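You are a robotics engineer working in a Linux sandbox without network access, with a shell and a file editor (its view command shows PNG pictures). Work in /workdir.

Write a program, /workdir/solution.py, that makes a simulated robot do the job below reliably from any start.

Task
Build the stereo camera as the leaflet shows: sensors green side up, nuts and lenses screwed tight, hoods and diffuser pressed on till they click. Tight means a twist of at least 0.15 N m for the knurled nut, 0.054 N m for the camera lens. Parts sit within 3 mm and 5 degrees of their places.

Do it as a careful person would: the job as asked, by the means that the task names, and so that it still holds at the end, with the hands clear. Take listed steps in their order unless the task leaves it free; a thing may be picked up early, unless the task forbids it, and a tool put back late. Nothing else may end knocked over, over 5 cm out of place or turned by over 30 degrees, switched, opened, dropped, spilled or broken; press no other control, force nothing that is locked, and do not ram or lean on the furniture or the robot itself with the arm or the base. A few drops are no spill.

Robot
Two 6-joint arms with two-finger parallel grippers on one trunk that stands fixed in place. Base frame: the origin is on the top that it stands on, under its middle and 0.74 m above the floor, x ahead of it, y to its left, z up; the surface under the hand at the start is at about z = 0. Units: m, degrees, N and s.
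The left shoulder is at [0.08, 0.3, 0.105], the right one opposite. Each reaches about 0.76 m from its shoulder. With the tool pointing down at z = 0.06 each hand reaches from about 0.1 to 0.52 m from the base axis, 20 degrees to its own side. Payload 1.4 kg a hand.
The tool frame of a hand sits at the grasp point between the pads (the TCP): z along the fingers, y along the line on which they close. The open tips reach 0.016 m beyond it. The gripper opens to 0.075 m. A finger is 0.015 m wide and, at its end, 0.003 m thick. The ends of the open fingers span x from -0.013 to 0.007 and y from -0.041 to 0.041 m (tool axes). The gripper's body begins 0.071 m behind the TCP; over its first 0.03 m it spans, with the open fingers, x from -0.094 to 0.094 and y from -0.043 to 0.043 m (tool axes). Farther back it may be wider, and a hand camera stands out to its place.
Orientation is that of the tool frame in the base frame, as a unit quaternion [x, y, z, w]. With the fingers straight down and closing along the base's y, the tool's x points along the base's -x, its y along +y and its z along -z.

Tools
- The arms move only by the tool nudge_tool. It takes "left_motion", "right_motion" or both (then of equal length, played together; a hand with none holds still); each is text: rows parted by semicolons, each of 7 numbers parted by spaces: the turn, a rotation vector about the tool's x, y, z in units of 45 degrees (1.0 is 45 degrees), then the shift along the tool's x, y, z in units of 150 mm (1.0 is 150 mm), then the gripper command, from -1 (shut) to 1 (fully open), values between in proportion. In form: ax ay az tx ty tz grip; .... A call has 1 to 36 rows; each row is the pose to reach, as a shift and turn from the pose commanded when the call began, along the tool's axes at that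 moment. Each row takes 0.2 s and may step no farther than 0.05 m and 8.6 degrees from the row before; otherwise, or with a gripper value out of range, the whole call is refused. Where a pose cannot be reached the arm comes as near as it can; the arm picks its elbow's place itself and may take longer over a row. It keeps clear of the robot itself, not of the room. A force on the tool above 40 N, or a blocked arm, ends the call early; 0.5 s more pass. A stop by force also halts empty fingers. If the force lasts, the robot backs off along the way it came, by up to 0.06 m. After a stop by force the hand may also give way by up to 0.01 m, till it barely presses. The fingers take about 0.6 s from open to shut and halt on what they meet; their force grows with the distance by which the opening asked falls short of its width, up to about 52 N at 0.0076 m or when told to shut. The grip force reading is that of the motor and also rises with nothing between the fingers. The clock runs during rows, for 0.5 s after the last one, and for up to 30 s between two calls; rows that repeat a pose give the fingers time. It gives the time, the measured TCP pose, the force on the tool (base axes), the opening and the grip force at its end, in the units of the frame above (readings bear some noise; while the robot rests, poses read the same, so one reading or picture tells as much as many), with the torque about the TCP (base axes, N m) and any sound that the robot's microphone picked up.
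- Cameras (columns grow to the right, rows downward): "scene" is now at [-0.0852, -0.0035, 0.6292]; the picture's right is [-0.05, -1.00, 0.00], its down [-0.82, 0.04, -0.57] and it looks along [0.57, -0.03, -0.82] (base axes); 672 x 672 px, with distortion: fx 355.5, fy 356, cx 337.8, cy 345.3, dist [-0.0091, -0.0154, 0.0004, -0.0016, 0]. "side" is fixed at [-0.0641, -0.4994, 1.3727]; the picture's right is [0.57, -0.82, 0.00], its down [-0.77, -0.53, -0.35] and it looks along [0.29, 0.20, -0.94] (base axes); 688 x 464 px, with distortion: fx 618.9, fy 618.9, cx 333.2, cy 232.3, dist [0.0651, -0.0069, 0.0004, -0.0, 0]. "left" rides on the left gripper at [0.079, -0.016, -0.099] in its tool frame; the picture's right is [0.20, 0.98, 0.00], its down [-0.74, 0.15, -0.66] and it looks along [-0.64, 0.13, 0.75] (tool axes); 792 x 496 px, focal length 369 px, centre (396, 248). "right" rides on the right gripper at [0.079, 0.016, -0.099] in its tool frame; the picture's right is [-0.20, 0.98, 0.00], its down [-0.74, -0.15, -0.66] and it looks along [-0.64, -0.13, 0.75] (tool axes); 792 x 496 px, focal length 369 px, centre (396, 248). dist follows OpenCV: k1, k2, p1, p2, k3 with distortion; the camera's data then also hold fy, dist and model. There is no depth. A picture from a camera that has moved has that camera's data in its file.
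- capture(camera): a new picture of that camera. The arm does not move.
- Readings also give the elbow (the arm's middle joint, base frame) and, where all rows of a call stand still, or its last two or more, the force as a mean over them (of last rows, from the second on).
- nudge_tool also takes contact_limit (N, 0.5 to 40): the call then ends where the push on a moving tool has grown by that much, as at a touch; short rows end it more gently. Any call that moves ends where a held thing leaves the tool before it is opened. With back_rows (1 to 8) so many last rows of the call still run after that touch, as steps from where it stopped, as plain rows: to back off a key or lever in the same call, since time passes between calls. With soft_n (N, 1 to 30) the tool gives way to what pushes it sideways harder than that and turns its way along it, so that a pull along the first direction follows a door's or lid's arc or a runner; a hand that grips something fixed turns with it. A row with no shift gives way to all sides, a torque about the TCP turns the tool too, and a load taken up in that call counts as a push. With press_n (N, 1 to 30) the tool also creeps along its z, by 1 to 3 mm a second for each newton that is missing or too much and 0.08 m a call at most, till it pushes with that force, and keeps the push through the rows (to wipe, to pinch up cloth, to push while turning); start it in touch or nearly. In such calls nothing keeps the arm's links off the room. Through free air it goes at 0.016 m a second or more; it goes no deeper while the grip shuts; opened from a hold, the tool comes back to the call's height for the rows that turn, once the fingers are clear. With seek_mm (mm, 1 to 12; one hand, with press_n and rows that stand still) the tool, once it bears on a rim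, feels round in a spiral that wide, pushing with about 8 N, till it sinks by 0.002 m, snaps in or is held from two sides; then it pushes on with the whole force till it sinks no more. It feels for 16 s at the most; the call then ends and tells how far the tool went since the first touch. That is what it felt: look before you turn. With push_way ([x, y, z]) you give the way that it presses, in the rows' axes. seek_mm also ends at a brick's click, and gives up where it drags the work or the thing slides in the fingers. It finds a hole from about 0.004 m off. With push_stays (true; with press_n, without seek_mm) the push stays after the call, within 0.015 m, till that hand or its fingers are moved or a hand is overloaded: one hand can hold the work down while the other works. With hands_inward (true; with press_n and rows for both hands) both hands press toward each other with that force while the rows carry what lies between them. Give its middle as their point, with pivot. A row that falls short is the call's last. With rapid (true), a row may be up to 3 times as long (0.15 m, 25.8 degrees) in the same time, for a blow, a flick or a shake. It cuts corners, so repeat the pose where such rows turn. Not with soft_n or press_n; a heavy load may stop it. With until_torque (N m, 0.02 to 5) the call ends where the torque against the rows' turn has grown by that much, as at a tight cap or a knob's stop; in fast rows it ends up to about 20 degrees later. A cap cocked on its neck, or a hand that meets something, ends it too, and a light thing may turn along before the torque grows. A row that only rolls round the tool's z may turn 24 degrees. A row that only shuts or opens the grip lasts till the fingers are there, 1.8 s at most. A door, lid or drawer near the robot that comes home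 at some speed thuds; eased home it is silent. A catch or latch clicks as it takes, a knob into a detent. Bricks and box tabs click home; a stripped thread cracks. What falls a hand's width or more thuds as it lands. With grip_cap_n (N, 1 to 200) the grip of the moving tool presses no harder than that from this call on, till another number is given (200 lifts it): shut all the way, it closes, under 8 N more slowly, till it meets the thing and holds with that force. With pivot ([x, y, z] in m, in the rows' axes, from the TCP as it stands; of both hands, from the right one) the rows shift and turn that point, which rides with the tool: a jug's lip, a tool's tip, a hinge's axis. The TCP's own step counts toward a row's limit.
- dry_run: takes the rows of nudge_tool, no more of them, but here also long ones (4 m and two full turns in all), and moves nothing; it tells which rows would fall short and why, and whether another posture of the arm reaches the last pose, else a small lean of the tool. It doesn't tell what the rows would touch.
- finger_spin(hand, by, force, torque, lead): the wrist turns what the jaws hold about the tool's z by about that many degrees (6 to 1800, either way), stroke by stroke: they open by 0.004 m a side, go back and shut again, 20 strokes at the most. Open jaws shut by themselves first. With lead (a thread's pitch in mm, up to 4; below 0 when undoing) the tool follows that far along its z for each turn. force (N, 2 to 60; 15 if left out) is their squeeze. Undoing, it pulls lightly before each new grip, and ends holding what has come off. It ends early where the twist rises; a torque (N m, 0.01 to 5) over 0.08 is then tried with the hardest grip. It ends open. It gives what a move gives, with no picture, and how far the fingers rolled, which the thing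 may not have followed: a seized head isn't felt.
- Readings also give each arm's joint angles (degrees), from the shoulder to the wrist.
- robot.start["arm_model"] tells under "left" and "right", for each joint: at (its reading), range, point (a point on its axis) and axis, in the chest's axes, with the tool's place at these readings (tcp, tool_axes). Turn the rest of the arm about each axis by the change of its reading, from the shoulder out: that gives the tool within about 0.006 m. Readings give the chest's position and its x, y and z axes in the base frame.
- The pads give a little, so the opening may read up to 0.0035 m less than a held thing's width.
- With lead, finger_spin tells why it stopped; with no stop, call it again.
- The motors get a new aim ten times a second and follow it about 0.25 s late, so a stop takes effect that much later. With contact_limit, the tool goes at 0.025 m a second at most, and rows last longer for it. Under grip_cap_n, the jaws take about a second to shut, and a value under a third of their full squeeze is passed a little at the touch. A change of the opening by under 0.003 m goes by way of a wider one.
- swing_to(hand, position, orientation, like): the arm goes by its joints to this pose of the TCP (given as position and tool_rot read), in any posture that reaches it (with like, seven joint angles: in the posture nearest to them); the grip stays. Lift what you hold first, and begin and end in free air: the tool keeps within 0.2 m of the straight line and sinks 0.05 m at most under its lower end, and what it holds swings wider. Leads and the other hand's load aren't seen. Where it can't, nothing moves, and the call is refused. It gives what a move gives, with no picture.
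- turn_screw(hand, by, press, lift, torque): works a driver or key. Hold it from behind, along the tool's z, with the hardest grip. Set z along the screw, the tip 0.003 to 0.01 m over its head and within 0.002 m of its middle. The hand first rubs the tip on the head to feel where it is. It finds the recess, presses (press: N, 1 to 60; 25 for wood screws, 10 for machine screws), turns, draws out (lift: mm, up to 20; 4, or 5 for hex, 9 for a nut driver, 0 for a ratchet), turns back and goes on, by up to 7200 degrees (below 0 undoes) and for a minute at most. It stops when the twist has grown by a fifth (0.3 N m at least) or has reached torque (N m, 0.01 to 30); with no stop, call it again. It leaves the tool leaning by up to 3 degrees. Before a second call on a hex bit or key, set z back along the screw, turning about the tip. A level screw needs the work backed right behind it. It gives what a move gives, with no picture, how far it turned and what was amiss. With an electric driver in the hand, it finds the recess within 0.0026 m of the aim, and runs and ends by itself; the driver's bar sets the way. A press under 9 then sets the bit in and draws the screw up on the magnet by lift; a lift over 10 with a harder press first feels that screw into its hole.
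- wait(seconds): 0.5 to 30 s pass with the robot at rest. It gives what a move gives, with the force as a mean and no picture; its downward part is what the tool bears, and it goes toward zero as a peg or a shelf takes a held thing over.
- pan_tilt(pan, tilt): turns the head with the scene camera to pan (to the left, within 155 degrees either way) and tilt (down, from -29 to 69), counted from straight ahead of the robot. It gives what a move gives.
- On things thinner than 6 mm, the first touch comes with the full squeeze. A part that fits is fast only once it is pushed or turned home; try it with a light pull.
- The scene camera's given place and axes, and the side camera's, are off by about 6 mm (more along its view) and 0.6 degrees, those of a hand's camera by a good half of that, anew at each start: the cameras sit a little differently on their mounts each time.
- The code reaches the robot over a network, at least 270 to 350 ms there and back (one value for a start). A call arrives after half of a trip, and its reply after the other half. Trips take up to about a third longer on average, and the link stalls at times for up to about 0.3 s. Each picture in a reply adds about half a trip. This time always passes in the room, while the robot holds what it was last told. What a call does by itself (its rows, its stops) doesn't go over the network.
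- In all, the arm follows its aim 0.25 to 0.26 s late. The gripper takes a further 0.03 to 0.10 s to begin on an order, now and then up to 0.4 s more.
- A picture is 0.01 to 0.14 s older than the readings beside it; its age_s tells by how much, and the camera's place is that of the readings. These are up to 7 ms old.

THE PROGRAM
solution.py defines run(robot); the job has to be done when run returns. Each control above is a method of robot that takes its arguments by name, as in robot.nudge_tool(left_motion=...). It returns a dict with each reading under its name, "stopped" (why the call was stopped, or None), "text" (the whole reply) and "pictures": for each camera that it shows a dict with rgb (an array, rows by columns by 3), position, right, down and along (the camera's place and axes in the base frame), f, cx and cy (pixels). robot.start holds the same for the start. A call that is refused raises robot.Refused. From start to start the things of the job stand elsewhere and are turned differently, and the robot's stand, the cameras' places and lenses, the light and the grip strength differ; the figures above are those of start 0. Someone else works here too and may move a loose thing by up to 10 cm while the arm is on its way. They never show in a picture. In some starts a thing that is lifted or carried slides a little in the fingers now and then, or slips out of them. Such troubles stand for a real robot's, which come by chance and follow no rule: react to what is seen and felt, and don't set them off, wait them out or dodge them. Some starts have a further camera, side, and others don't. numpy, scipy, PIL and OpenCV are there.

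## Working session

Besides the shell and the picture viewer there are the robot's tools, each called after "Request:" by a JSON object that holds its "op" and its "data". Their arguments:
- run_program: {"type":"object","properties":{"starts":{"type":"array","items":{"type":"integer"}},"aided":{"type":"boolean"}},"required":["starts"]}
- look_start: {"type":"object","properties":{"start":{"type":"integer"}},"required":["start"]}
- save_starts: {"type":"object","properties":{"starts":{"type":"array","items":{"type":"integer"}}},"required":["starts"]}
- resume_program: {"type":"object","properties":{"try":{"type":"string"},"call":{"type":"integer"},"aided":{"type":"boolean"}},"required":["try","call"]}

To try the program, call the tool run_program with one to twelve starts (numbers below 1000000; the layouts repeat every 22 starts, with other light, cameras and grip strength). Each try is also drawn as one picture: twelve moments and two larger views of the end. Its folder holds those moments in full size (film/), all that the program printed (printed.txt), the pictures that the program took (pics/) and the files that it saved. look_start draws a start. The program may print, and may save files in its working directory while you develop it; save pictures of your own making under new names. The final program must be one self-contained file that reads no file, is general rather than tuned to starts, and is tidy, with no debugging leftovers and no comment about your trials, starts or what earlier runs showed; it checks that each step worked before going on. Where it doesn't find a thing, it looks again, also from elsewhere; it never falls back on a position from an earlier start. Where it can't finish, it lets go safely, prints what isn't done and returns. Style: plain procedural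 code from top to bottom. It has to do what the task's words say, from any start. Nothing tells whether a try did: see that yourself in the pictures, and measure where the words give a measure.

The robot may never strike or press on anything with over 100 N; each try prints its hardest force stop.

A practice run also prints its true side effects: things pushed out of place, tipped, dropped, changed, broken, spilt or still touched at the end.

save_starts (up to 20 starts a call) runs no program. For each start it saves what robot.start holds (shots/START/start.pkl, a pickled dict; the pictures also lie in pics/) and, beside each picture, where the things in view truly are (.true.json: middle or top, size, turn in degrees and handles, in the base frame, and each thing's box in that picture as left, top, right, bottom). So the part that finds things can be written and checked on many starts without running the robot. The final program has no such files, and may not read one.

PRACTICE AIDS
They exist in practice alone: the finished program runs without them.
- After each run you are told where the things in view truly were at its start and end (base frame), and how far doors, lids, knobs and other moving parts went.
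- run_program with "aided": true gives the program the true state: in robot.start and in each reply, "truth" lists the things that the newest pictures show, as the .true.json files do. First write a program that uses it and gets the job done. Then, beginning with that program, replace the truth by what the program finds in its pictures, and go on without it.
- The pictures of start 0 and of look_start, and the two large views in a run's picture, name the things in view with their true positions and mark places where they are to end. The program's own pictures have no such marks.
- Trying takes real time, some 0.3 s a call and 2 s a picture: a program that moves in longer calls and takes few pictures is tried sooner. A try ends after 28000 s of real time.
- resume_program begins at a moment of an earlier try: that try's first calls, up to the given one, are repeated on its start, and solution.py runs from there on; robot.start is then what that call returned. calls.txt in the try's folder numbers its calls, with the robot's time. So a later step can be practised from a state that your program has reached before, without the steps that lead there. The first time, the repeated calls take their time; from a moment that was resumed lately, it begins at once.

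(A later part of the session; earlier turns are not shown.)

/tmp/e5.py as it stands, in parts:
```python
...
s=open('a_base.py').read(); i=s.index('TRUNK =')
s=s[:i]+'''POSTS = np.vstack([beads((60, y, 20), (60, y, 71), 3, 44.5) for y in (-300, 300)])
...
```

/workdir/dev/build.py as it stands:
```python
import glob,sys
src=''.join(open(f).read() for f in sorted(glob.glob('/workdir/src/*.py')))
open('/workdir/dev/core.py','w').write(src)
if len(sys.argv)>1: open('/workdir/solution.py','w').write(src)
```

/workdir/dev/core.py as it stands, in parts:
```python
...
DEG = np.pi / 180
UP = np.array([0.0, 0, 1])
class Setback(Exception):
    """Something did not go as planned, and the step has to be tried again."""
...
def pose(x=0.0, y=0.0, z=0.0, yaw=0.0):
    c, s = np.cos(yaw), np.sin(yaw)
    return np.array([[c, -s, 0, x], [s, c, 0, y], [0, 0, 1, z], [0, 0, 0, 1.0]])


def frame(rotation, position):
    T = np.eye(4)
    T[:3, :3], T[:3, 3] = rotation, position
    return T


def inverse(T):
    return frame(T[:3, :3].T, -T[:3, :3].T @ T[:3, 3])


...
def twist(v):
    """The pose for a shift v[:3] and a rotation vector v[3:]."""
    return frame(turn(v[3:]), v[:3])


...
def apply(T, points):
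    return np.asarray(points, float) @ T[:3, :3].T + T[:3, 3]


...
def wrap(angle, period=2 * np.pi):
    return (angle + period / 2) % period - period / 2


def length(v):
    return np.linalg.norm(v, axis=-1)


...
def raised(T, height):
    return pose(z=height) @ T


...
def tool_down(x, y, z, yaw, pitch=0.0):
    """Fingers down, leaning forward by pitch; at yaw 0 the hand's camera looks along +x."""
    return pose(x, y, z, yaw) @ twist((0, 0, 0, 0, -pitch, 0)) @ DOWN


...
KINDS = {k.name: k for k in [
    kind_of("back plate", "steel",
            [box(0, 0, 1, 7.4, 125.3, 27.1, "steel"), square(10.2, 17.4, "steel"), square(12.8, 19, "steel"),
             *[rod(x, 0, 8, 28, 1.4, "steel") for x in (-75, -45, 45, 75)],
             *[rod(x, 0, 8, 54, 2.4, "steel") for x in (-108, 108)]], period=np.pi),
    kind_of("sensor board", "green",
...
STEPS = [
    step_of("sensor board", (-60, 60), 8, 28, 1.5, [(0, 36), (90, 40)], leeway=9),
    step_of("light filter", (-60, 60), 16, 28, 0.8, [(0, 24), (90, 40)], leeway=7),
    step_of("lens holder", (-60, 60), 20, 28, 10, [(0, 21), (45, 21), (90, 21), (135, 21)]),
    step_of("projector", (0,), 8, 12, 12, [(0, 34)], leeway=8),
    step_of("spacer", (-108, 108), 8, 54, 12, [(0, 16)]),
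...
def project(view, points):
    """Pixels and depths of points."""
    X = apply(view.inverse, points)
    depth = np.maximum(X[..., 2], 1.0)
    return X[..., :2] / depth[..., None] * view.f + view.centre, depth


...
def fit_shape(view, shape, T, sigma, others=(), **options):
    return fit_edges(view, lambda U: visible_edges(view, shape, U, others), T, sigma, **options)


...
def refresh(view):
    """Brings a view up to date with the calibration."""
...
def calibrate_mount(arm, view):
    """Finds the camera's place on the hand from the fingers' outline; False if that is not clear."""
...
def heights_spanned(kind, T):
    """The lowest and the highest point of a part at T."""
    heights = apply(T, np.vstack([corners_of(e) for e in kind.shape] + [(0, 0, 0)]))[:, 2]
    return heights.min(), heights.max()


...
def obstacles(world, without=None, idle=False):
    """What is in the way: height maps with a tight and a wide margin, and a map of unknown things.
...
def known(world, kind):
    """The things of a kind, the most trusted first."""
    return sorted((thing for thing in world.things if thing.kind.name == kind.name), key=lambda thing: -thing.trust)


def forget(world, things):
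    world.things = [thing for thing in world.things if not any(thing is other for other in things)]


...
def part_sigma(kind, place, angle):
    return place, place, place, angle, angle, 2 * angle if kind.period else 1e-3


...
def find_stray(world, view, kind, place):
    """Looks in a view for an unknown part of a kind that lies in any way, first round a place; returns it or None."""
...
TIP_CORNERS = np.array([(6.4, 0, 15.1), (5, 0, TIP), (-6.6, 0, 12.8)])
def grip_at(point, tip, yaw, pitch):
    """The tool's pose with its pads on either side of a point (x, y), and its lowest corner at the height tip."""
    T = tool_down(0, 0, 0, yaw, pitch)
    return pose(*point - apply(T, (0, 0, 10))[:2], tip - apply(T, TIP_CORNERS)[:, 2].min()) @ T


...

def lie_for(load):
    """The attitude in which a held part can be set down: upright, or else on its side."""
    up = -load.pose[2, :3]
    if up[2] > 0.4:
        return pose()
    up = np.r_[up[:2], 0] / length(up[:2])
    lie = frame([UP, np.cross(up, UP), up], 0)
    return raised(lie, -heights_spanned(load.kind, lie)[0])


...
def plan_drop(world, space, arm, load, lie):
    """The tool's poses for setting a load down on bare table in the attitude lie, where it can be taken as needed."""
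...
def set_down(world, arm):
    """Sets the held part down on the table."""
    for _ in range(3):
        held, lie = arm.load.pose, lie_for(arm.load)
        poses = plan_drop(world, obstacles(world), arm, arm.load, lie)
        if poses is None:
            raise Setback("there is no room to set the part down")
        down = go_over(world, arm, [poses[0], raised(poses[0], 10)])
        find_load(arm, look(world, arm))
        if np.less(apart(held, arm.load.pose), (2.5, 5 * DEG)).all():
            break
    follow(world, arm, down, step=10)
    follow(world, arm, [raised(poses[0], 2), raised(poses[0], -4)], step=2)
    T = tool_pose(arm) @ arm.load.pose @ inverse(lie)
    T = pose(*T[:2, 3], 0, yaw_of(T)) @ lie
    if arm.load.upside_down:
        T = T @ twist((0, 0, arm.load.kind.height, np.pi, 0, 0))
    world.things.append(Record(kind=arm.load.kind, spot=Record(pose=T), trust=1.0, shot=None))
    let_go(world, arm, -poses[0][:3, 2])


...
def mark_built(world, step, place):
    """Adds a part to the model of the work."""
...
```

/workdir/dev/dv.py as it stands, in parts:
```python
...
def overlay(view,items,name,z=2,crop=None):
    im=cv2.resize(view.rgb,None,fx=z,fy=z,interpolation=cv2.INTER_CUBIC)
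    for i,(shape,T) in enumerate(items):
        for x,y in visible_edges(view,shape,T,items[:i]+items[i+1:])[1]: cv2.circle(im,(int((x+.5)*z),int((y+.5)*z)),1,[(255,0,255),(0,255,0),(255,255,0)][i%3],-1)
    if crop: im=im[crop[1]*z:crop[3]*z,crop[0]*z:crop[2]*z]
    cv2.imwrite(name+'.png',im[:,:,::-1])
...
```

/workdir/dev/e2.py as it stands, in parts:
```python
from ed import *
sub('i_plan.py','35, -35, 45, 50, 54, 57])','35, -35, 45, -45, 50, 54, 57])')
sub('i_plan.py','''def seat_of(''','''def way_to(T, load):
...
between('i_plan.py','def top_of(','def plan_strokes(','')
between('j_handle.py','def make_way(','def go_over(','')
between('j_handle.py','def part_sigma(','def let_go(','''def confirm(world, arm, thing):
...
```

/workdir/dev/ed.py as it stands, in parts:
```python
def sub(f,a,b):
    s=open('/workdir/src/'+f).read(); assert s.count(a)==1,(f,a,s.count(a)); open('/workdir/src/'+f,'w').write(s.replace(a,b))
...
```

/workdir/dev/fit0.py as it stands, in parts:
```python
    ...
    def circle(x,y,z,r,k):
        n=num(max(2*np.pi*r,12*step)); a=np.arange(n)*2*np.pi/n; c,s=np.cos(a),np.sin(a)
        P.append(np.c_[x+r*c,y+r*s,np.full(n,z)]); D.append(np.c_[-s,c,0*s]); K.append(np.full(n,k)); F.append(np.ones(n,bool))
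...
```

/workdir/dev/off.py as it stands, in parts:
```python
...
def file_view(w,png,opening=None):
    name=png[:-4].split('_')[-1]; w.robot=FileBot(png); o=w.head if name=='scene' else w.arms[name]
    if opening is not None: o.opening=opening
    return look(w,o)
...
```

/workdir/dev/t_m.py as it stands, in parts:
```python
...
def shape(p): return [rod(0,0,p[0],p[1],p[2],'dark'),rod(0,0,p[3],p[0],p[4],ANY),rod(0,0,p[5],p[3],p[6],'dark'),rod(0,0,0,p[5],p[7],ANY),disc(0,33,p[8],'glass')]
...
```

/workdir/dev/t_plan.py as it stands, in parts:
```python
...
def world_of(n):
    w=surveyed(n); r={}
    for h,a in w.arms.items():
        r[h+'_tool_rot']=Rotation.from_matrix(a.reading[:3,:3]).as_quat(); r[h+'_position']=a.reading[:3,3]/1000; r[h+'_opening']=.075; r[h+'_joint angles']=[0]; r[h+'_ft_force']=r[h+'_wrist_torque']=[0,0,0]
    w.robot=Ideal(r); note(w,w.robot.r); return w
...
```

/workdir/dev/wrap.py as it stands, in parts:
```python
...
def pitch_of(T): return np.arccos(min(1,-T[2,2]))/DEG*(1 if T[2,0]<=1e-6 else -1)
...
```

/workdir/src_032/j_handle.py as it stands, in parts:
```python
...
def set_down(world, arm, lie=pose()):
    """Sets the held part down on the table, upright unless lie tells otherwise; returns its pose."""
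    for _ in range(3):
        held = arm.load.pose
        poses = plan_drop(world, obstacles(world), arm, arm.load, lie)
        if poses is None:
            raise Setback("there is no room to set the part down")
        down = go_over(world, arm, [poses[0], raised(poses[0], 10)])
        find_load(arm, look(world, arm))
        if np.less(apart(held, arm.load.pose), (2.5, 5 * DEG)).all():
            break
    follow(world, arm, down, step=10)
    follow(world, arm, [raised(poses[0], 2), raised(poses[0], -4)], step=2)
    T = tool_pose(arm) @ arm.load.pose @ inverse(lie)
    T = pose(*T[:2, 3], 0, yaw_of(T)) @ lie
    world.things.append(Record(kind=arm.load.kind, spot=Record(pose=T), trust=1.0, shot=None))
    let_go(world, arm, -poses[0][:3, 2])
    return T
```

```bash
cd /workdir/dev; cat > t_308.py <<'E'
from t_plan import *
w=world_of(0); a=w.arms['right']; k=KINDS['nut']
v=file_view(w,'/workdir/runs/042_start308/pics/811_right.png',22.5)
calibrate_mount(a,v); refresh(v)
best=[]
for pitch in (-40,-55,-72,-90):
    L=inverse(pose(0,0,9,0)@tool_down(0,0,0,0,pitch*DEG)@pose(z=-10))
    T,su,_=fit_shape(v,k.shape,v.tool@L,part_sigma(k,3,10*DEG),search=10)
    lp=inverse(v.tool)@T
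    print(pitch,f'{su:.2f}','up',-lp[2,:3],'world tilt',np.arccos(T[2,2])/DEG, 'tool pitch',wrap.pitch_of(v.tool))
    best.append((su,lp))
lp=max(best,key=lambda b:b[0])[1]
load=Record(kind=k,width=24,pose=lp,support=.8,upside_down=False)
w=world_of(0); a=w.arms['right']; w.to_do=[s for s in w.to_do if s[0].kind.name=='nut']
for lie in (lie_for(load),):
    t=time.time(); print(lie, plan_drop(w,obstacles(w),a,load,lie) is not None, time.time()-t)
E
python t_308.py
```

```text
Traceback (most recent call last):
  File "/workdir/dev/t_308.py", line 2, in <module>
    w=world_of(0); a=w.arms['right']; k=KINDS['nut']
  File "/workdir/dev/t_plan.py", line 6, in world_of
    w=surveyed(n); r={}
  File "/workdir/dev/off.py", line 40, in surveyed
    d=sorted(glob.glob(f'/workdir/runs/*_start{s}/out.txt')); d=[os.path.dirname(x) for x in d if 'surveyed' in open(x).read()][-1]
                                                                ~~~~~~~~~~~~~~~~~~~~~~~~~~~~~~~~~~~~~~~~~~~~~~~~~~~~~~~~~~~~~~~^^^^
IndexError: list index out of range
```

```bash
cd /workdir; for f in runs/*/out.txt; do if grep -q surveyed $f && ls $(dirname $f)/w*.gz >/dev/null 2>&1; then echo -n "$(basename $(dirname $f)) "; fi; done; echo; df -h /workdir | tail -1
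```

```text
026_start5 026_start9 027_start1 027_start12 027_start14 027_start15 027_start16 027_start17 027_start19 027_start20 027_start21 027_start8 028_start22 028_start23 032_start22 032_start23 032_start27 032_start34 033_start100 033_start101 033_start102 033_start103 033_start104 033_start105 033_start106 033_start107 033_start109 033_start110 033_start111 037_start100 037_start101 037_start102 037_start103 037_start104 037_start105 037_start106 037_start107 037_start108 037_start109 037_start110 037_start111 039_start112 039_start113 039_start114 039_start115 039_start116 039_start117 039_start118 039_start120 039_start121 039_start129 039_start130 039_start133 
/dev/vda        252G  9.4G   72G  12% /
```

```bash
cd /workdir/dev; sed -i 's/world_of(0)/world_of(110)/g' t_308.py; python t_308.py
```

```text
-40 0.78 up [ 0.65 -0.1   0.75] world tilt 67.3077652258547 tool pitch 26.39735614504462
-55 0.60 up [ 0.85 -0.04  0.53] world tilt 84.32706290426721 tool pitch 26.39735614504462
-72 0.59 up [0.94 0.03 0.34] world tilt 96.61980431080302 tool pitch 26.39735614504462
-90 0.38 up [ 1.    0.   -0.02] world tilt 117.37050129310678 tool pitch 26.39735614504462
[[ 1. -0.  0.  0.]
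 [ 0.  1.  0.  0.]
 [ 0.  0.  1.  0.]
 [ 0.  0.  0.  1.]] True 0.07726025581359863
```

```bash
cd /workdir/dev; cat > t_308b.py <<'E'
from t_plan import *
w=world_of(110); a=w.arms['right']; k=KINDS['nut']; w.to_do=[s for s in w.to_do if s[0].kind.name=='nut']
sp=obstacles(w)
for pitch in (-45,-50,-55,-60,-65,-70,-80,-100,-120,-150,57,62,66,70,90,120,150,180):
    L=inverse(pose(0,0,9,0)@tool_down(0,0,0,0,pitch*DEG)@pose(z=-10))
    load=Record(kind=k,width=24,pose=L,support=.8,upside_down=False); lie=lie_for(load)
    t=time.time(); r=plan_drop(w,sp,a,load,lie); print(pitch,'upright' if lie[2,2]>.9 else 'side', r is not None and f'{wrap.pitch_of(r[0]):.0f}', f'{time.time()-t:.1f}')
E
python t_308b.py
```

```text
-45 upright -33 0.0
-50 upright -38 0.0
-55 upright False 3.6
-60 upright False 3.4
-65 upright False 3.2
-70 side 20 0.1
-80 side 10 0.1
-100 side -10 0.1
-120 side -30 0.2
-150 side False 3.1
57 upright 49 0.0
62 upright 50 0.0
66 upright False 3.7
70 side -20 0.2
90 side 0 0.4
120 side 30 0.4
150 side 50 1.1
180 side False 2.0
```

```bash
cd /workdir/dev; cat > t_308c.py <<'E'
from t_plan import *
w=world_of(110); a=w.arms['right']; k=KINDS['nut']
v=file_view(w,'/workdir/runs/042_start308/pics/811_right.png',22.5); calibrate_mount(a,v)
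for _ in range(12):
    step,place=w.to_do[0]; forget(w,known(w,step.kind)[:1]); mark_built(w,step,place)
forget(w,known(w,k))
ims=[]
for n,op in ((792,75),(795,75),(800,36),(804,36)):
    v=file_view(w,f'/workdir/runs/042_start308/pics/{n}_right.png',op)
    t=find_stray(w,v,k,np.array([500,-90,10.]))
    if t:
        T=t.spot.pose; print(n,T[:3,3],'tilt',np.arccos(T[2,2])/DEG,'bearing',np.arctan2(T[1,2],T[0,2])/DEG,t.trust); forget(w,[t])
        c=project(v,T[:3,3])[0].astype(int); overlay(v,[(k.shape,T)],'/tmp/o',4,(c[0]-45,c[1]-45,c[0]+45,c[1]+45)); ims.append(cv2.imread('/tmp/o.png'))
    else: print(n,None)
cv2.imwrite('/workdir/view/c.png',np.hstack(ims))
E
python t_308c.py
```

```text
792 [531.   -75.13   2.12] tilt 38.25047959739385 bearing -154.0635378371791 0.9665388710418744
795 [536.18 -78.9    2.64] tilt 43.2139069132621 bearing -171.0858757091353 1.0
800 [540.51 -76.2    3.55] tilt 55.97549300655553 bearing -167.15904022517742 0.9974599254463367
804 [536.12 -77.62   3.09] tilt 43.7092880967038 bearing -154.58939759088014 0.8720708805706624
```

View /workdir/view/c.png

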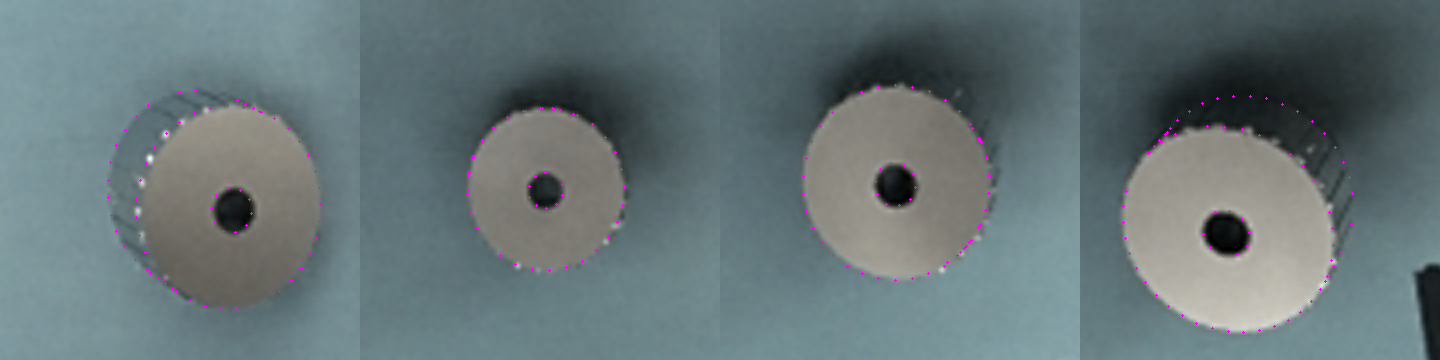

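```bash
cd /workdir/dev; cat > t_308d.py <<'E'
from t_plan import *
w=world_of(110); a=w.arms['right']; k=KINDS['nut']
v=file_view(w,'/workdir/runs/042_start308/pics/811_right.png',22.5); calibrate_mount(a,v); refresh(v); mount=a.mount
w2=world_of(110); a2=w2.arms['right']; w2.to_do=[s for s in w2.to_do if s[0].kind.name=='nut']; sp=obstacles(w2)
ims=[]
for pitch in (0,-12,-24,-35,-45):
    L=inverse(grip_at(np.zeros(2),6,0,pitch*DEG))
    T,su,_=fit_shape(v,k.shape,v.tool@L,part_sigma(k,2,5*DEG),search=10)
    lp=inverse(v.tool)@T; load=Record(kind=k,width=24,pose=lp,support=.8,upside_down=False)
    tips=apply(inverse(lp),np.vstack([TIP_CORNERS+(0,s*20,0) for s in (-1,1)]))[:,2].min()
    print(pitch,f'{su:.2f}','up',-lp[2,:3],lp[:3,3],'world tilt',f'{np.arccos(T[2,2])/DEG:.0f} tips {tips:.1f}', plan_drop(w2,sp,a2,load,lie_for(load)) is not None)
    c=project(v,T[:3,3])[0].astype(int); overlay(v,[(k.shape,T)],'/tmp/o',3,(c[0]-50,c[1]-45,c[0]+50,c[1]+55)); ims.append(cv2.imread('/tmp/o.png'))
cv2.imwrite('/workdir/view/c.png',np.hstack(ims))
E
python t_308d.py
```

```text
0 0.61 up [0.08 0.02 1.  ] [ 3.54 -1.18 17.24] world tilt 31 tips 1.4 True
-12 0.93 up [0.27 0.21 0.94] [-2.29  1.65 20.36] world tilt 44 tips 2.0 True
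-24 0.94 up [0.28 0.2  0.94] [-2.44  1.68 20.46] world tilt 44 tips 2.1 True
-35 0.67 up [ 0.61 -0.02  0.79] [-10.16  -2.69  21.41] world tilt 64 tips 8.5 True
-45 0.73 up [ 0.64 -0.05  0.76] [-9.95 -1.86 21.7 ] world tilt 66 tips 7.8 True
```

View /workdir/view/c.png

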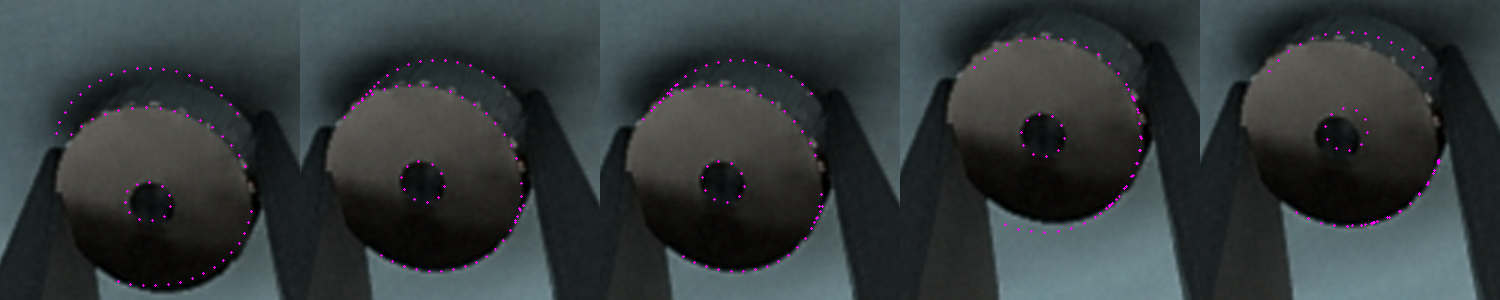

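```bash
cd /workdir/dev; cat ed.py; python - <<'E'
from ed import *
sub('i_plan','''def lie_for(load):
    """The attitude in which a held part can be set down: upright, or else on its side."""
    up = -load.pose[2, :3]
    if up[2] > 0.4:
        return pose()
    up = np.r_[up[:2], 0] / length(up[:2])
    lie = frame([UP, np.cross(up, UP), up], 0)
    return raised(lie, -heights_spanned(load.kind, lie)[0])
''','''def lies_for(load):
    """The attitudes in which a held part may be set down, the best first: upright, on its side, or as it hangs."""
    up, lies = -load.pose[2, :3], []
    if up[2] > 0.4:
        lies.append(pose())
    if abs(up[2]) < 0.9:
        level = np.r_[up[:2], 0] / length(up[:2])
        lies.append(frame([UP, np.cross(level, UP), level], 0))
    lies.append(frame((tool_down(0, 0, 0, 0, 0) @ load.pose)[:3, :3], 0))
    return [raised(lie, -heights_spanned(load.kind, lie)[0]) for lie in lies]
''')
sub('i_plan','''            break
    return T


def can_right''','''            break
    return raised(T, np.clip(-apply(T, points)[:, 2].min(), 0, 12))


def can_right''')
sub('j_handle','''        held, lie = arm.load.pose, lie_for(arm.load)
        poses = plan_drop(world, obstacles(world), arm, arm.load, lie)
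        if poses is None:
            raise Setback("there is no room to set the part down")
''','''        held = arm.load.pose
        for lie in lies_for(arm.load):
            poses = plan_drop(world, obstacles(world), arm, arm.load, lie)
            if poses:
                break
        else:
            raise Setback("there is no room to set the part down")
''')
E
cd ..; python dev/build.py; python dev/lint.py; cd dev; cat > t_lies.py <<'E'
from t_plan import *
w=world_of(110); a=w.arms['right']; sp=obstacles(w); all_=w.to_do
rng=np.random.default_rng(1)
for step in STEPS:
    k=step.kind; w.to_do=[s for s in all_ if s[0].kind.name==k.name]; o=k.name+': '
    for pitch,roll,dz in [(0,0,0),(16,12,3),(-20,-15,4),(-45,0,0),(-58,0,0),(-64,8,0),(57,0,0),(65,0,0)]+[(p,0,0) for p in (90,-90,148,-150,180) if k.height>10 and k.radius<50]:
        yaw,width=step.holds[0]
        L=inverse(grip_at(np.zeros(2),step.tip-dz,yaw*DEG,pitch*DEG)@twist((0,0,0,roll*DEG,0,0))) if abs(pitch)<70 else inverse(pose(0,0,k.height/2)@tool_down(0,0,0,0,pitch*DEG)@pose(z=-10))
        load=Record(kind=k,width=width,pose=L,support=.8,upside_down=False)
        for i,lie in enumerate(lies_for(load)):
            r=plan_drop(w,sp,a,load,lie)
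            if r: break
        o+=f'{pitch}/{roll}:'+('NONE ' if not r else f't{np.arccos(lie[2,2])/DEG:.0f}h{heights_spanned(k,r[0]@L)[0]-2:.0f} ')
    print(o,flush=True)
E
timeout 550 python t_lies.py
```

```text
def sub(f,a,b):
    s=open('/workdir/src/'+f).read(); assert s.count(a)==1,(f,a,s.count(a)); open('/workdir/src/'+f,'w').write(s.replace(a,b))
def between(f,a,b,new):
    s=open('/workdir/src/'+f).read(); assert s.count(a)==1,(f,a,s.count(a)); i=s.index(a); j=len(s) if b is None else s.index(b,i+len(a)); open('/workdir/src/'+f,'w').write(s[:i]+new+s[j:])
unused top ['run']
no doc []
fields never read []
2398 linesTraceback (most recent call last):
  File "<stdin>", line 2, in <module>
  File "/workdir/dev/ed.py", line 2, in sub
    s=open('/workdir/src/'+f).read(); assert s.count(a)==1,(f,a,s.count(a)); open('/workdir/src/'+f,'w').write(s.replace(a,b))
      ~~~~^^^^^^^^^^^^^^^^^^^
FileNotFoundError: [Errno 2] No such file or directory: '/workdir/src/i_plan'
Traceback (most recent call last):
  File "/workdir/dev/t_lies.py", line 10, in <module>
    for i,lie in enumerate(lies_for(load)):
                           ^^^^^^^^
NameError: name 'lies_for' is not defined
```

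```bash
cd /workdir/dev; python - <<'E'
from ed import *
sub('i_plan.py','''def lie_for(load):
    """The attitude in which a held part can be set down: upright, or else on its side."""
    up = -load.pose[2, :3]
    if up[2] > 0.4:
        return pose()
    up = np.r_[up[:2], 0] / length(up[:2])
    lie = frame([UP, np.cross(up, UP), up], 0)
    return raised(lie, -heights_spanned(load.kind, lie)[0])
''','''def lies_for(load):
    """The attitudes in which a held part may be set down, the best first: upright, on its side, or as it hangs."""
    up, lies = -load.pose[2, :3], []
    if up[2] > 0.4:
        lies.append(pose())
    if abs(up[2]) < 0.9:
        level = np.r_[up[:2], 0] / length(up[:2])
        lies.append(frame([UP, np.cross(level, UP), level], 0))
    lies.append(frame((tool_down(0, 0, 0, 0, 0) @ load.pose)[:3, :3], 0))
    return [raised(lie, -heights_spanned(load.kind, lie)[0]) for lie in lies]
''')
sub('i_plan.py','''            break
    return T


def can_right''','''            break
    return raised(T, np.clip(-apply(T, points)[:, 2].min(), 0, 12))


def can_right''')
sub('j_handle.py','''        held, lie = arm.load.pose, lie_for(arm.load)
        poses = plan_drop(world, obstacles(world), arm, arm.load, lie)
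        if poses is None:
            raise Setback("there is no room to set the part down")
''','''        held = arm.load.pose
        for lie in lies_for(arm.load):
            poses = plan_drop(world, obstacles(world), arm, arm.load, lie)
            if poses:
                break
        else:
            raise Setback("there is no room to set the part down")
''')
E
cd ..; python dev/build.py; python dev/lint.py; cd dev; timeout 550 python t_lies.py
```

```text
unused top ['run']
no doc []
fields never read []
2403 lines
sensor board: 0/0:t0h0 16/12:t0h7 -20/-15:t0h9 -45/0:t0h0 -58/0:t0h12 -64/8:t90h0 57/0:t0h-0 65/0:t0h0 
light filter: 0/0:t0h0 16/12:t0h6 -20/-15:t0h8 -45/0:t0h-0 -58/0:t0h12 -64/8:t90h0 57/0:t0h0 65/0:t0h0 
lens holder: 0/0:t0h0 16/12:t0h-0 -20/-15:t0h-0 -45/0:t0h-0 -58/0:t0h5 -64/8:t90h0 57/0:t0h-0 65/0:t0h-0 90/0:t90h0 -90/0:t90h0 148/0:t90h0 -150/0:t90h12 180/0:t180h0 
projector: 0/0:t0h0 16/12:t0h0 -20/-15:t0h0 -45/0:t0h-0 -58/0:t0h4 -64/8:t90h0 57/0:t0h0 65/0:t0h0 90/0:t90h0 -90/0:t90h0 148/0:t90h0 -150/0:t90h12 180/0:t180h0 
spacer: 0/0:t0h0 16/12:t0h-0 -20/-15:t0h-0 -45/0:t0h0 -58/0:t0h6 -64/8:t90h1 57/0:t0h0 65/0:t0h0 90/0:t90h-0 -90/0:t90h-0 148/0:t90h-0 -150/0:t150h0 180/0:t180h0 
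front plate: 0/0:t0h3 16/12:t0h12 -20/-15:t0h12 -45/0:t0h0 -58/0:t0h-0 -64/8:t0h11 57/0:t0h-0 65/0:t0h0 
nut: 0/0:t0h0 16/12:t0h1 -20/-15:t0h3 -45/0:t0h0 -58/0:t0h12 -64/8:t90h0 57/0:t0h0 65/0:t0h0 90/0:t90h0 -90/0:t90h0 148/0:t90h0 -150/0:t150h0 180/0:t180h-0 
lens: 0/0:t0h0 16/12:t0h-0 -20/-15:t0h-0 -45/0:t0h0 -58/0:t0h1 -64/8:t90h0 57/0:t0h-0 65/0:t0h0 90/0:t90h0 -90/0:t90h0 148/0:t90h0 -150/0:t90h12 180/0:t180h0 
hood: 0/0:t0h0 16/12:t0h0 -20/-15:t0h0 -45/0:t0h-0 -58/0:t0h1 -64/8:t90h0 57/0:t0h-0 65/0:t0h0 90/0:t90h0 -90/0:t90h0 148/0:t90h0 -150/0:t90h5 180/0:t180h0 
```

Request:
{"op": "look_start", "data": {"start": 9}}

```text
time: 0.0
left_position: [0.2976, 0.2431, 0.13]
left_tool_rot: [0.0, 1.0, -0.002, -0.006]
left_ft_force: [0.2, 0.6, -0.2]
left_wrist_torque: [0.01, -0.01, -0.03]
left_opening: 0.0749
left_grip_force: 0.0
left_joint angles: [11.2, 3.8, 0.0, 99.6, 77.2, 89.7, 11.2]
left_elbow: [0.0971, 0.293, 0.3682]
right_position: [0.3973, -0.2969, 0.1254]
right_tool_rot: [0.0, 1.0, 0.003, -0.006]
right_ft_force: [0.3, 0.7, 0.6]
right_wrist_torque: [0.02, -0.02, -0.01]
right_opening: 0.0749
right_grip_force: 0.0
right_joint angles: [0.4, 25.4, 0.0, 73.5, 81.9, 89.7, 0.4]
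right_elbow: [0.1929, -0.299, 0.3441]
chest position: [-0.0001, -0.0002, 0.1049]
chest axes: [[1.0, 0.0, 0.0], [0.0, 1.0, 0.0], [0.0, 0.0, 1.0]]
head pan, tilt: [2.5, 54.7]
pictures: runs/043_start9/pics/000_scene.png, runs/043_start9/pics/000_right.png, runs/043_start9/pics/000_left.png, runs/043_start9/pics/000_side.png
```

```bash
cd /workdir; ls runs/041_start9 runs/041_start9/pics | head -60; cat runs/041_start9/printed.txt | head -20; python - <<'E'
import json,glob
seen=set()
for f in glob.glob('/workdir/shots/9/pics/*.true.json'):
    for t in json.load(open(f))['things']:
        k=(t['name'],tuple(t['centre']))
        if k not in seen: seen.add(k); print({a:b for a,b in t.items() if a!='box'})
E
```

```text
runs/041_start9:
pics

runs/041_start9/pics:
000_left.json
000_left.png
000_right.json
000_right.png
000_scene.json
000_scene.png
000_side.json
000_side.png
{'name': 'camera back plate', 'centre': [0.453, -0.009, 0.027], 'size': [0.252, 0.056, 0.054], 'yaw': -5.0, 'tilt': 0, 'foot_top_z': [0.0, 0.054]}
{'name': 'sensor board', 'centre': [0.117, 0.213, 0.004], 'size': [0.04, 0.036, 0.008], 'yaw': 100.0, 'tilt': 0, 'foot_top_z': [0.0, 0.008]}
{'name': 'light filter', 'centre': [0.125, -0.053, 0.016], 'size': [0.04, 0.024, 0.004], 'yaw': 29.0, 'tilt': 0, 'foot_top_z': [0.014, 0.018]}
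{'name': 'lens holder', 'centre': [0.44, 0.069, 0.012], 'size': [0.04, 0.021, 0.024], 'yaw': 8.0, 'tilt': 0, 'foot_top_z': [0.0, 0.024]}
{'name': 'brass spacer', 'centre': [0.147, 0.051, 0.015], 'size': [0.016, 0.016, 0.029], 'yaw': 163.0, 'tilt': 0, 'foot_top_z': [0.0, 0.029]}
{'name': 'sensor board', 'centre': [0.068, 0.139, 0.004], 'size': [0.04, 0.036, 0.008], 'yaw': 139.0, 'tilt': 0, 'foot_top_z': [0.0, 0.008]}
{'name': 'light filter', 'centre': [0.19, -0.017, 0.016], 'size': [0.04, 0.024, 0.004], 'yaw': 29.0, 'tilt': 0, 'foot_top_z': [0.014, 0.018]}
{'name': 'lens holder', 'centre': [0.347, -0.246, 0.012], 'size': [0.04, 0.021, 0.024], 'yaw': 4.0, 'tilt': 0, 'foot_top_z': [0.0, 0.024]}
{'name': 'brass spacer', 'centre': [0.213, 0.125, 0.015], 'size': [0.016, 0.016, 0.029], 'yaw': -158.0, 'tilt': 0, 'foot_top_z': [0.0, 0.029]}
{'name': 'blue projector', 'centre': [0.554, 0.119, 0.023], 'size': [0.034, 0.034, 0.046], 'yaw': 5.0, 'tilt': 0, 'foot_top_z': [0.0, 0.046]}
{'name': 'orange front plate', 'centre': [0.43, -0.105, 0.019], 'size': [0.252, 0.056, 0.009], 'yaw': 0.0, 'tilt': 0, 'foot_top_z': [0.014, 0.023]}
{'name': 'knurled nut', 'centre': [0.256, 0.012, 0.008], 'size': [0.024, 0.024, 0.015], 'yaw': -96.0, 'tilt': 0, 'foot_top_z': [0.0, 0.015]}
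{'name': 'camera lens', 'centre': [0.512, -0.206, 0.017], 'size': [0.028, 0.028, 0.033], 'yaw': -180.0, 'tilt': 0, 'foot_top_z': [0.0, 0.033]}
{'name': 'lens hood', 'centre': [0.726, -0.182, 0.018], 'size': [0.043, 0.043, 0.036], 'yaw': -43.0, 'tilt': 0, 'foot_top_z': [0.0, 0.036]}
{'name': 'knurled nut', 'centre': [0.458, -0.253, 0.008], 'size': [0.024, 0.024, 0.015], 'yaw': 147.0, 'tilt': 0, 'foot_top_z': [0.0, 0.015]}
{'name': 'camera lens', 'centre': [0.605, -0.094, 0.017], 'size': [0.028, 0.028, 0.033], 'yaw': -50.0, 'tilt': 0, 'foot_top_z': [0.0, 0.033]}cat: runs/041_start9/printed.txt: No such file or directory
```

View /workdir/runs/043_start9/pics/000_scene.png

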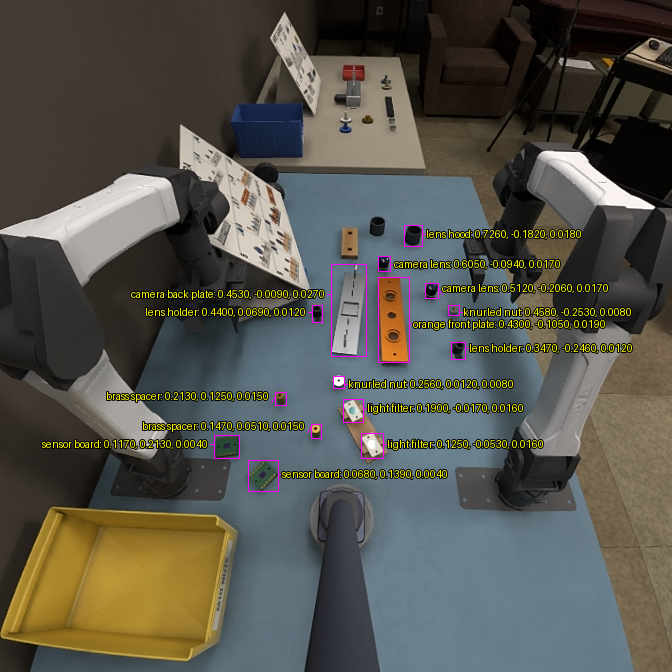

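```bash
cd /workdir; ls runs/026_start9 runs/026_start9/pics | head -80 | tr '\n' ' '; tail -25 runs/026_start9/out.txt | cut -c1-200; ls runs | grep -E "start(9|31|53|119)$"; python - <<'E'
import cv2,numpy as np
a=cv2.imread('/workdir/shots/9/pics/000_scene.png') ; b=cv2.imread('/workdir/shots/9/pics/000_side.png'); c=cv2.imread('/workdir/shots/9/pics/000_left.png')
print([None if x is None else x.shape for x in (a,b,c)])
E
ls shots/9/pics
```

```text
runs/026_start9: calls.txt caps.txt film film.png fits.pkl out.txt pics printed.txt solution.py w74.pkl.gz  runs/026_start9/pics: 000_left.json 000_left.png 000_right.json 000_right.png 000_scene.json 000_scene.png 000_side.json 000_side.png 002_scene.json 002_scene.png 004_scene.json 004_scene.png 006_scene.json 006_scene.png 016_scene.json 016_scene.png 018_scene.json 018_scene.png 020_scene.json 020_scene.png 026_scene.json 026_scene.png 034_scene.json 034_scene.png 039_left.json 039_left.png 043_left.json 043_left.png 047_left.json 047_left.png 051_left.json 051_left.png 055_left.json 055_left.png 058_left.json 058_left.png 064_right.json 064_right.png 068_right.json 068_right.png 072_right.json 072_right.png 076_right.json 076_right.png 080_right.json 080_right.png 083_right.json 083_right.png 088_scene.json 088_scene.png 090_scene.json 090_scene.png 092_scene.json 092_scene.png [6 7s] room wall 91 438 leaflet (673.0 148.0) 107
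[18 25s] room wall 91 441 leaflet (667.0 144.2) 108
[35 65s]  observe left True 10 of 18
[38 73s]  observe left True 11 of 18
[41 78s]  observe left True 9 of 18
[44 83s]  observe left True 9 of 18
[47 88s]  observe left True 8 of 18
[49 95s] calibrated left (0.5 -0.4 0.3 0.1 0.2 3.7 0.1 -0.0 0.5 -0.1) (-1.1 1.7 -2.5) mount (-2.5 2.2 0.1) misfit (0.2 0.7 2.3)
[54 101s]  observe right True 11 of 18
[57 109s]  observe right True 7 of 18
[60 116s]  observe right True 8 of 18
[63 123s]  observe right True 12 of 19
[66 129s]  observe right True 7 of 19
[68 136s] calibrated right (0.3 -0.1 0.2 1.2 -0.7 0.6 0.0 0.1 0.1 -0.9) (6.7 1.7 -3.3) mount (-2.1 -3.1 3.7) misfit (0.3 1.2 3.3)
[74 143s] room wall 90 434 leaflet (665.0 136.0) 107
[74 143s] surveyed 19 of 16 nut88:1 filt79:1 boar74:1 diff87@616,-197 boar64:2 hood83@764,-84 hood85:2 filt82:1 hold84:1 lens81:0 spac84:1 spac86:1 hold86:1 plat86:1 plat85:1 nut86:1 nut37@413,247 len
[74 143s] end cpu33
025_start9
026_start9
041_start9
043_start9
[(672, 672, 3), (464, 688, 3), (496, 792, 3)]
000_left.json
000_left.png
000_left.true.json
000_right.json
000_right.png
000_right.true.json
000_scene.json
000_scene.png
000_scene.true.json
000_side.json
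000_side.png
000_side.true.json
```

```bash
cd /workdir; python - <<'E'
import cv2,numpy as np,json,glob
ims=[]
for f in sorted(glob.glob('/workdir/runs/026_start9/pics/*.png')):
    d=json.load(open(f[:-4]+'.json')); p=np.array([.554,.119,.02])-d['position']
    z=p@d['along']
    if z<.05: continue
    u=d['cx']+d['f']*(p@d['right'])/z; v=d['cy']+d['f']*(p@d['down'])/z
    im=cv2.imread(f); h,w=im.shape[:2]
    if 0<u<w and 0<v<h:
        r=int(d['f']*.12/z); im=cv2.copyMakeBorder(im,300,300,300,300,0); cv2.circle(im,(int(u)+300,int(v)+300),2,(255,0,255),-1)
        c=cv2.resize(im[int(v)+300-r:int(v)+300+r,int(u)+300-r:int(u)+300+r],(300,300),interpolation=cv2.INTER_CUBIC); cv2.putText(c,f.split('/')[-1][:-4],(3,15),0,.5,(0,255,255),1); ims.append(c)
while len(ims)%5: ims.append(ims[0]*0)
cv2.imwrite('view/c.png',np.vstack([np.hstack(ims[i:i+5]) for i in range(0,len(ims),5)]))
E
```

```text
(no output)
```

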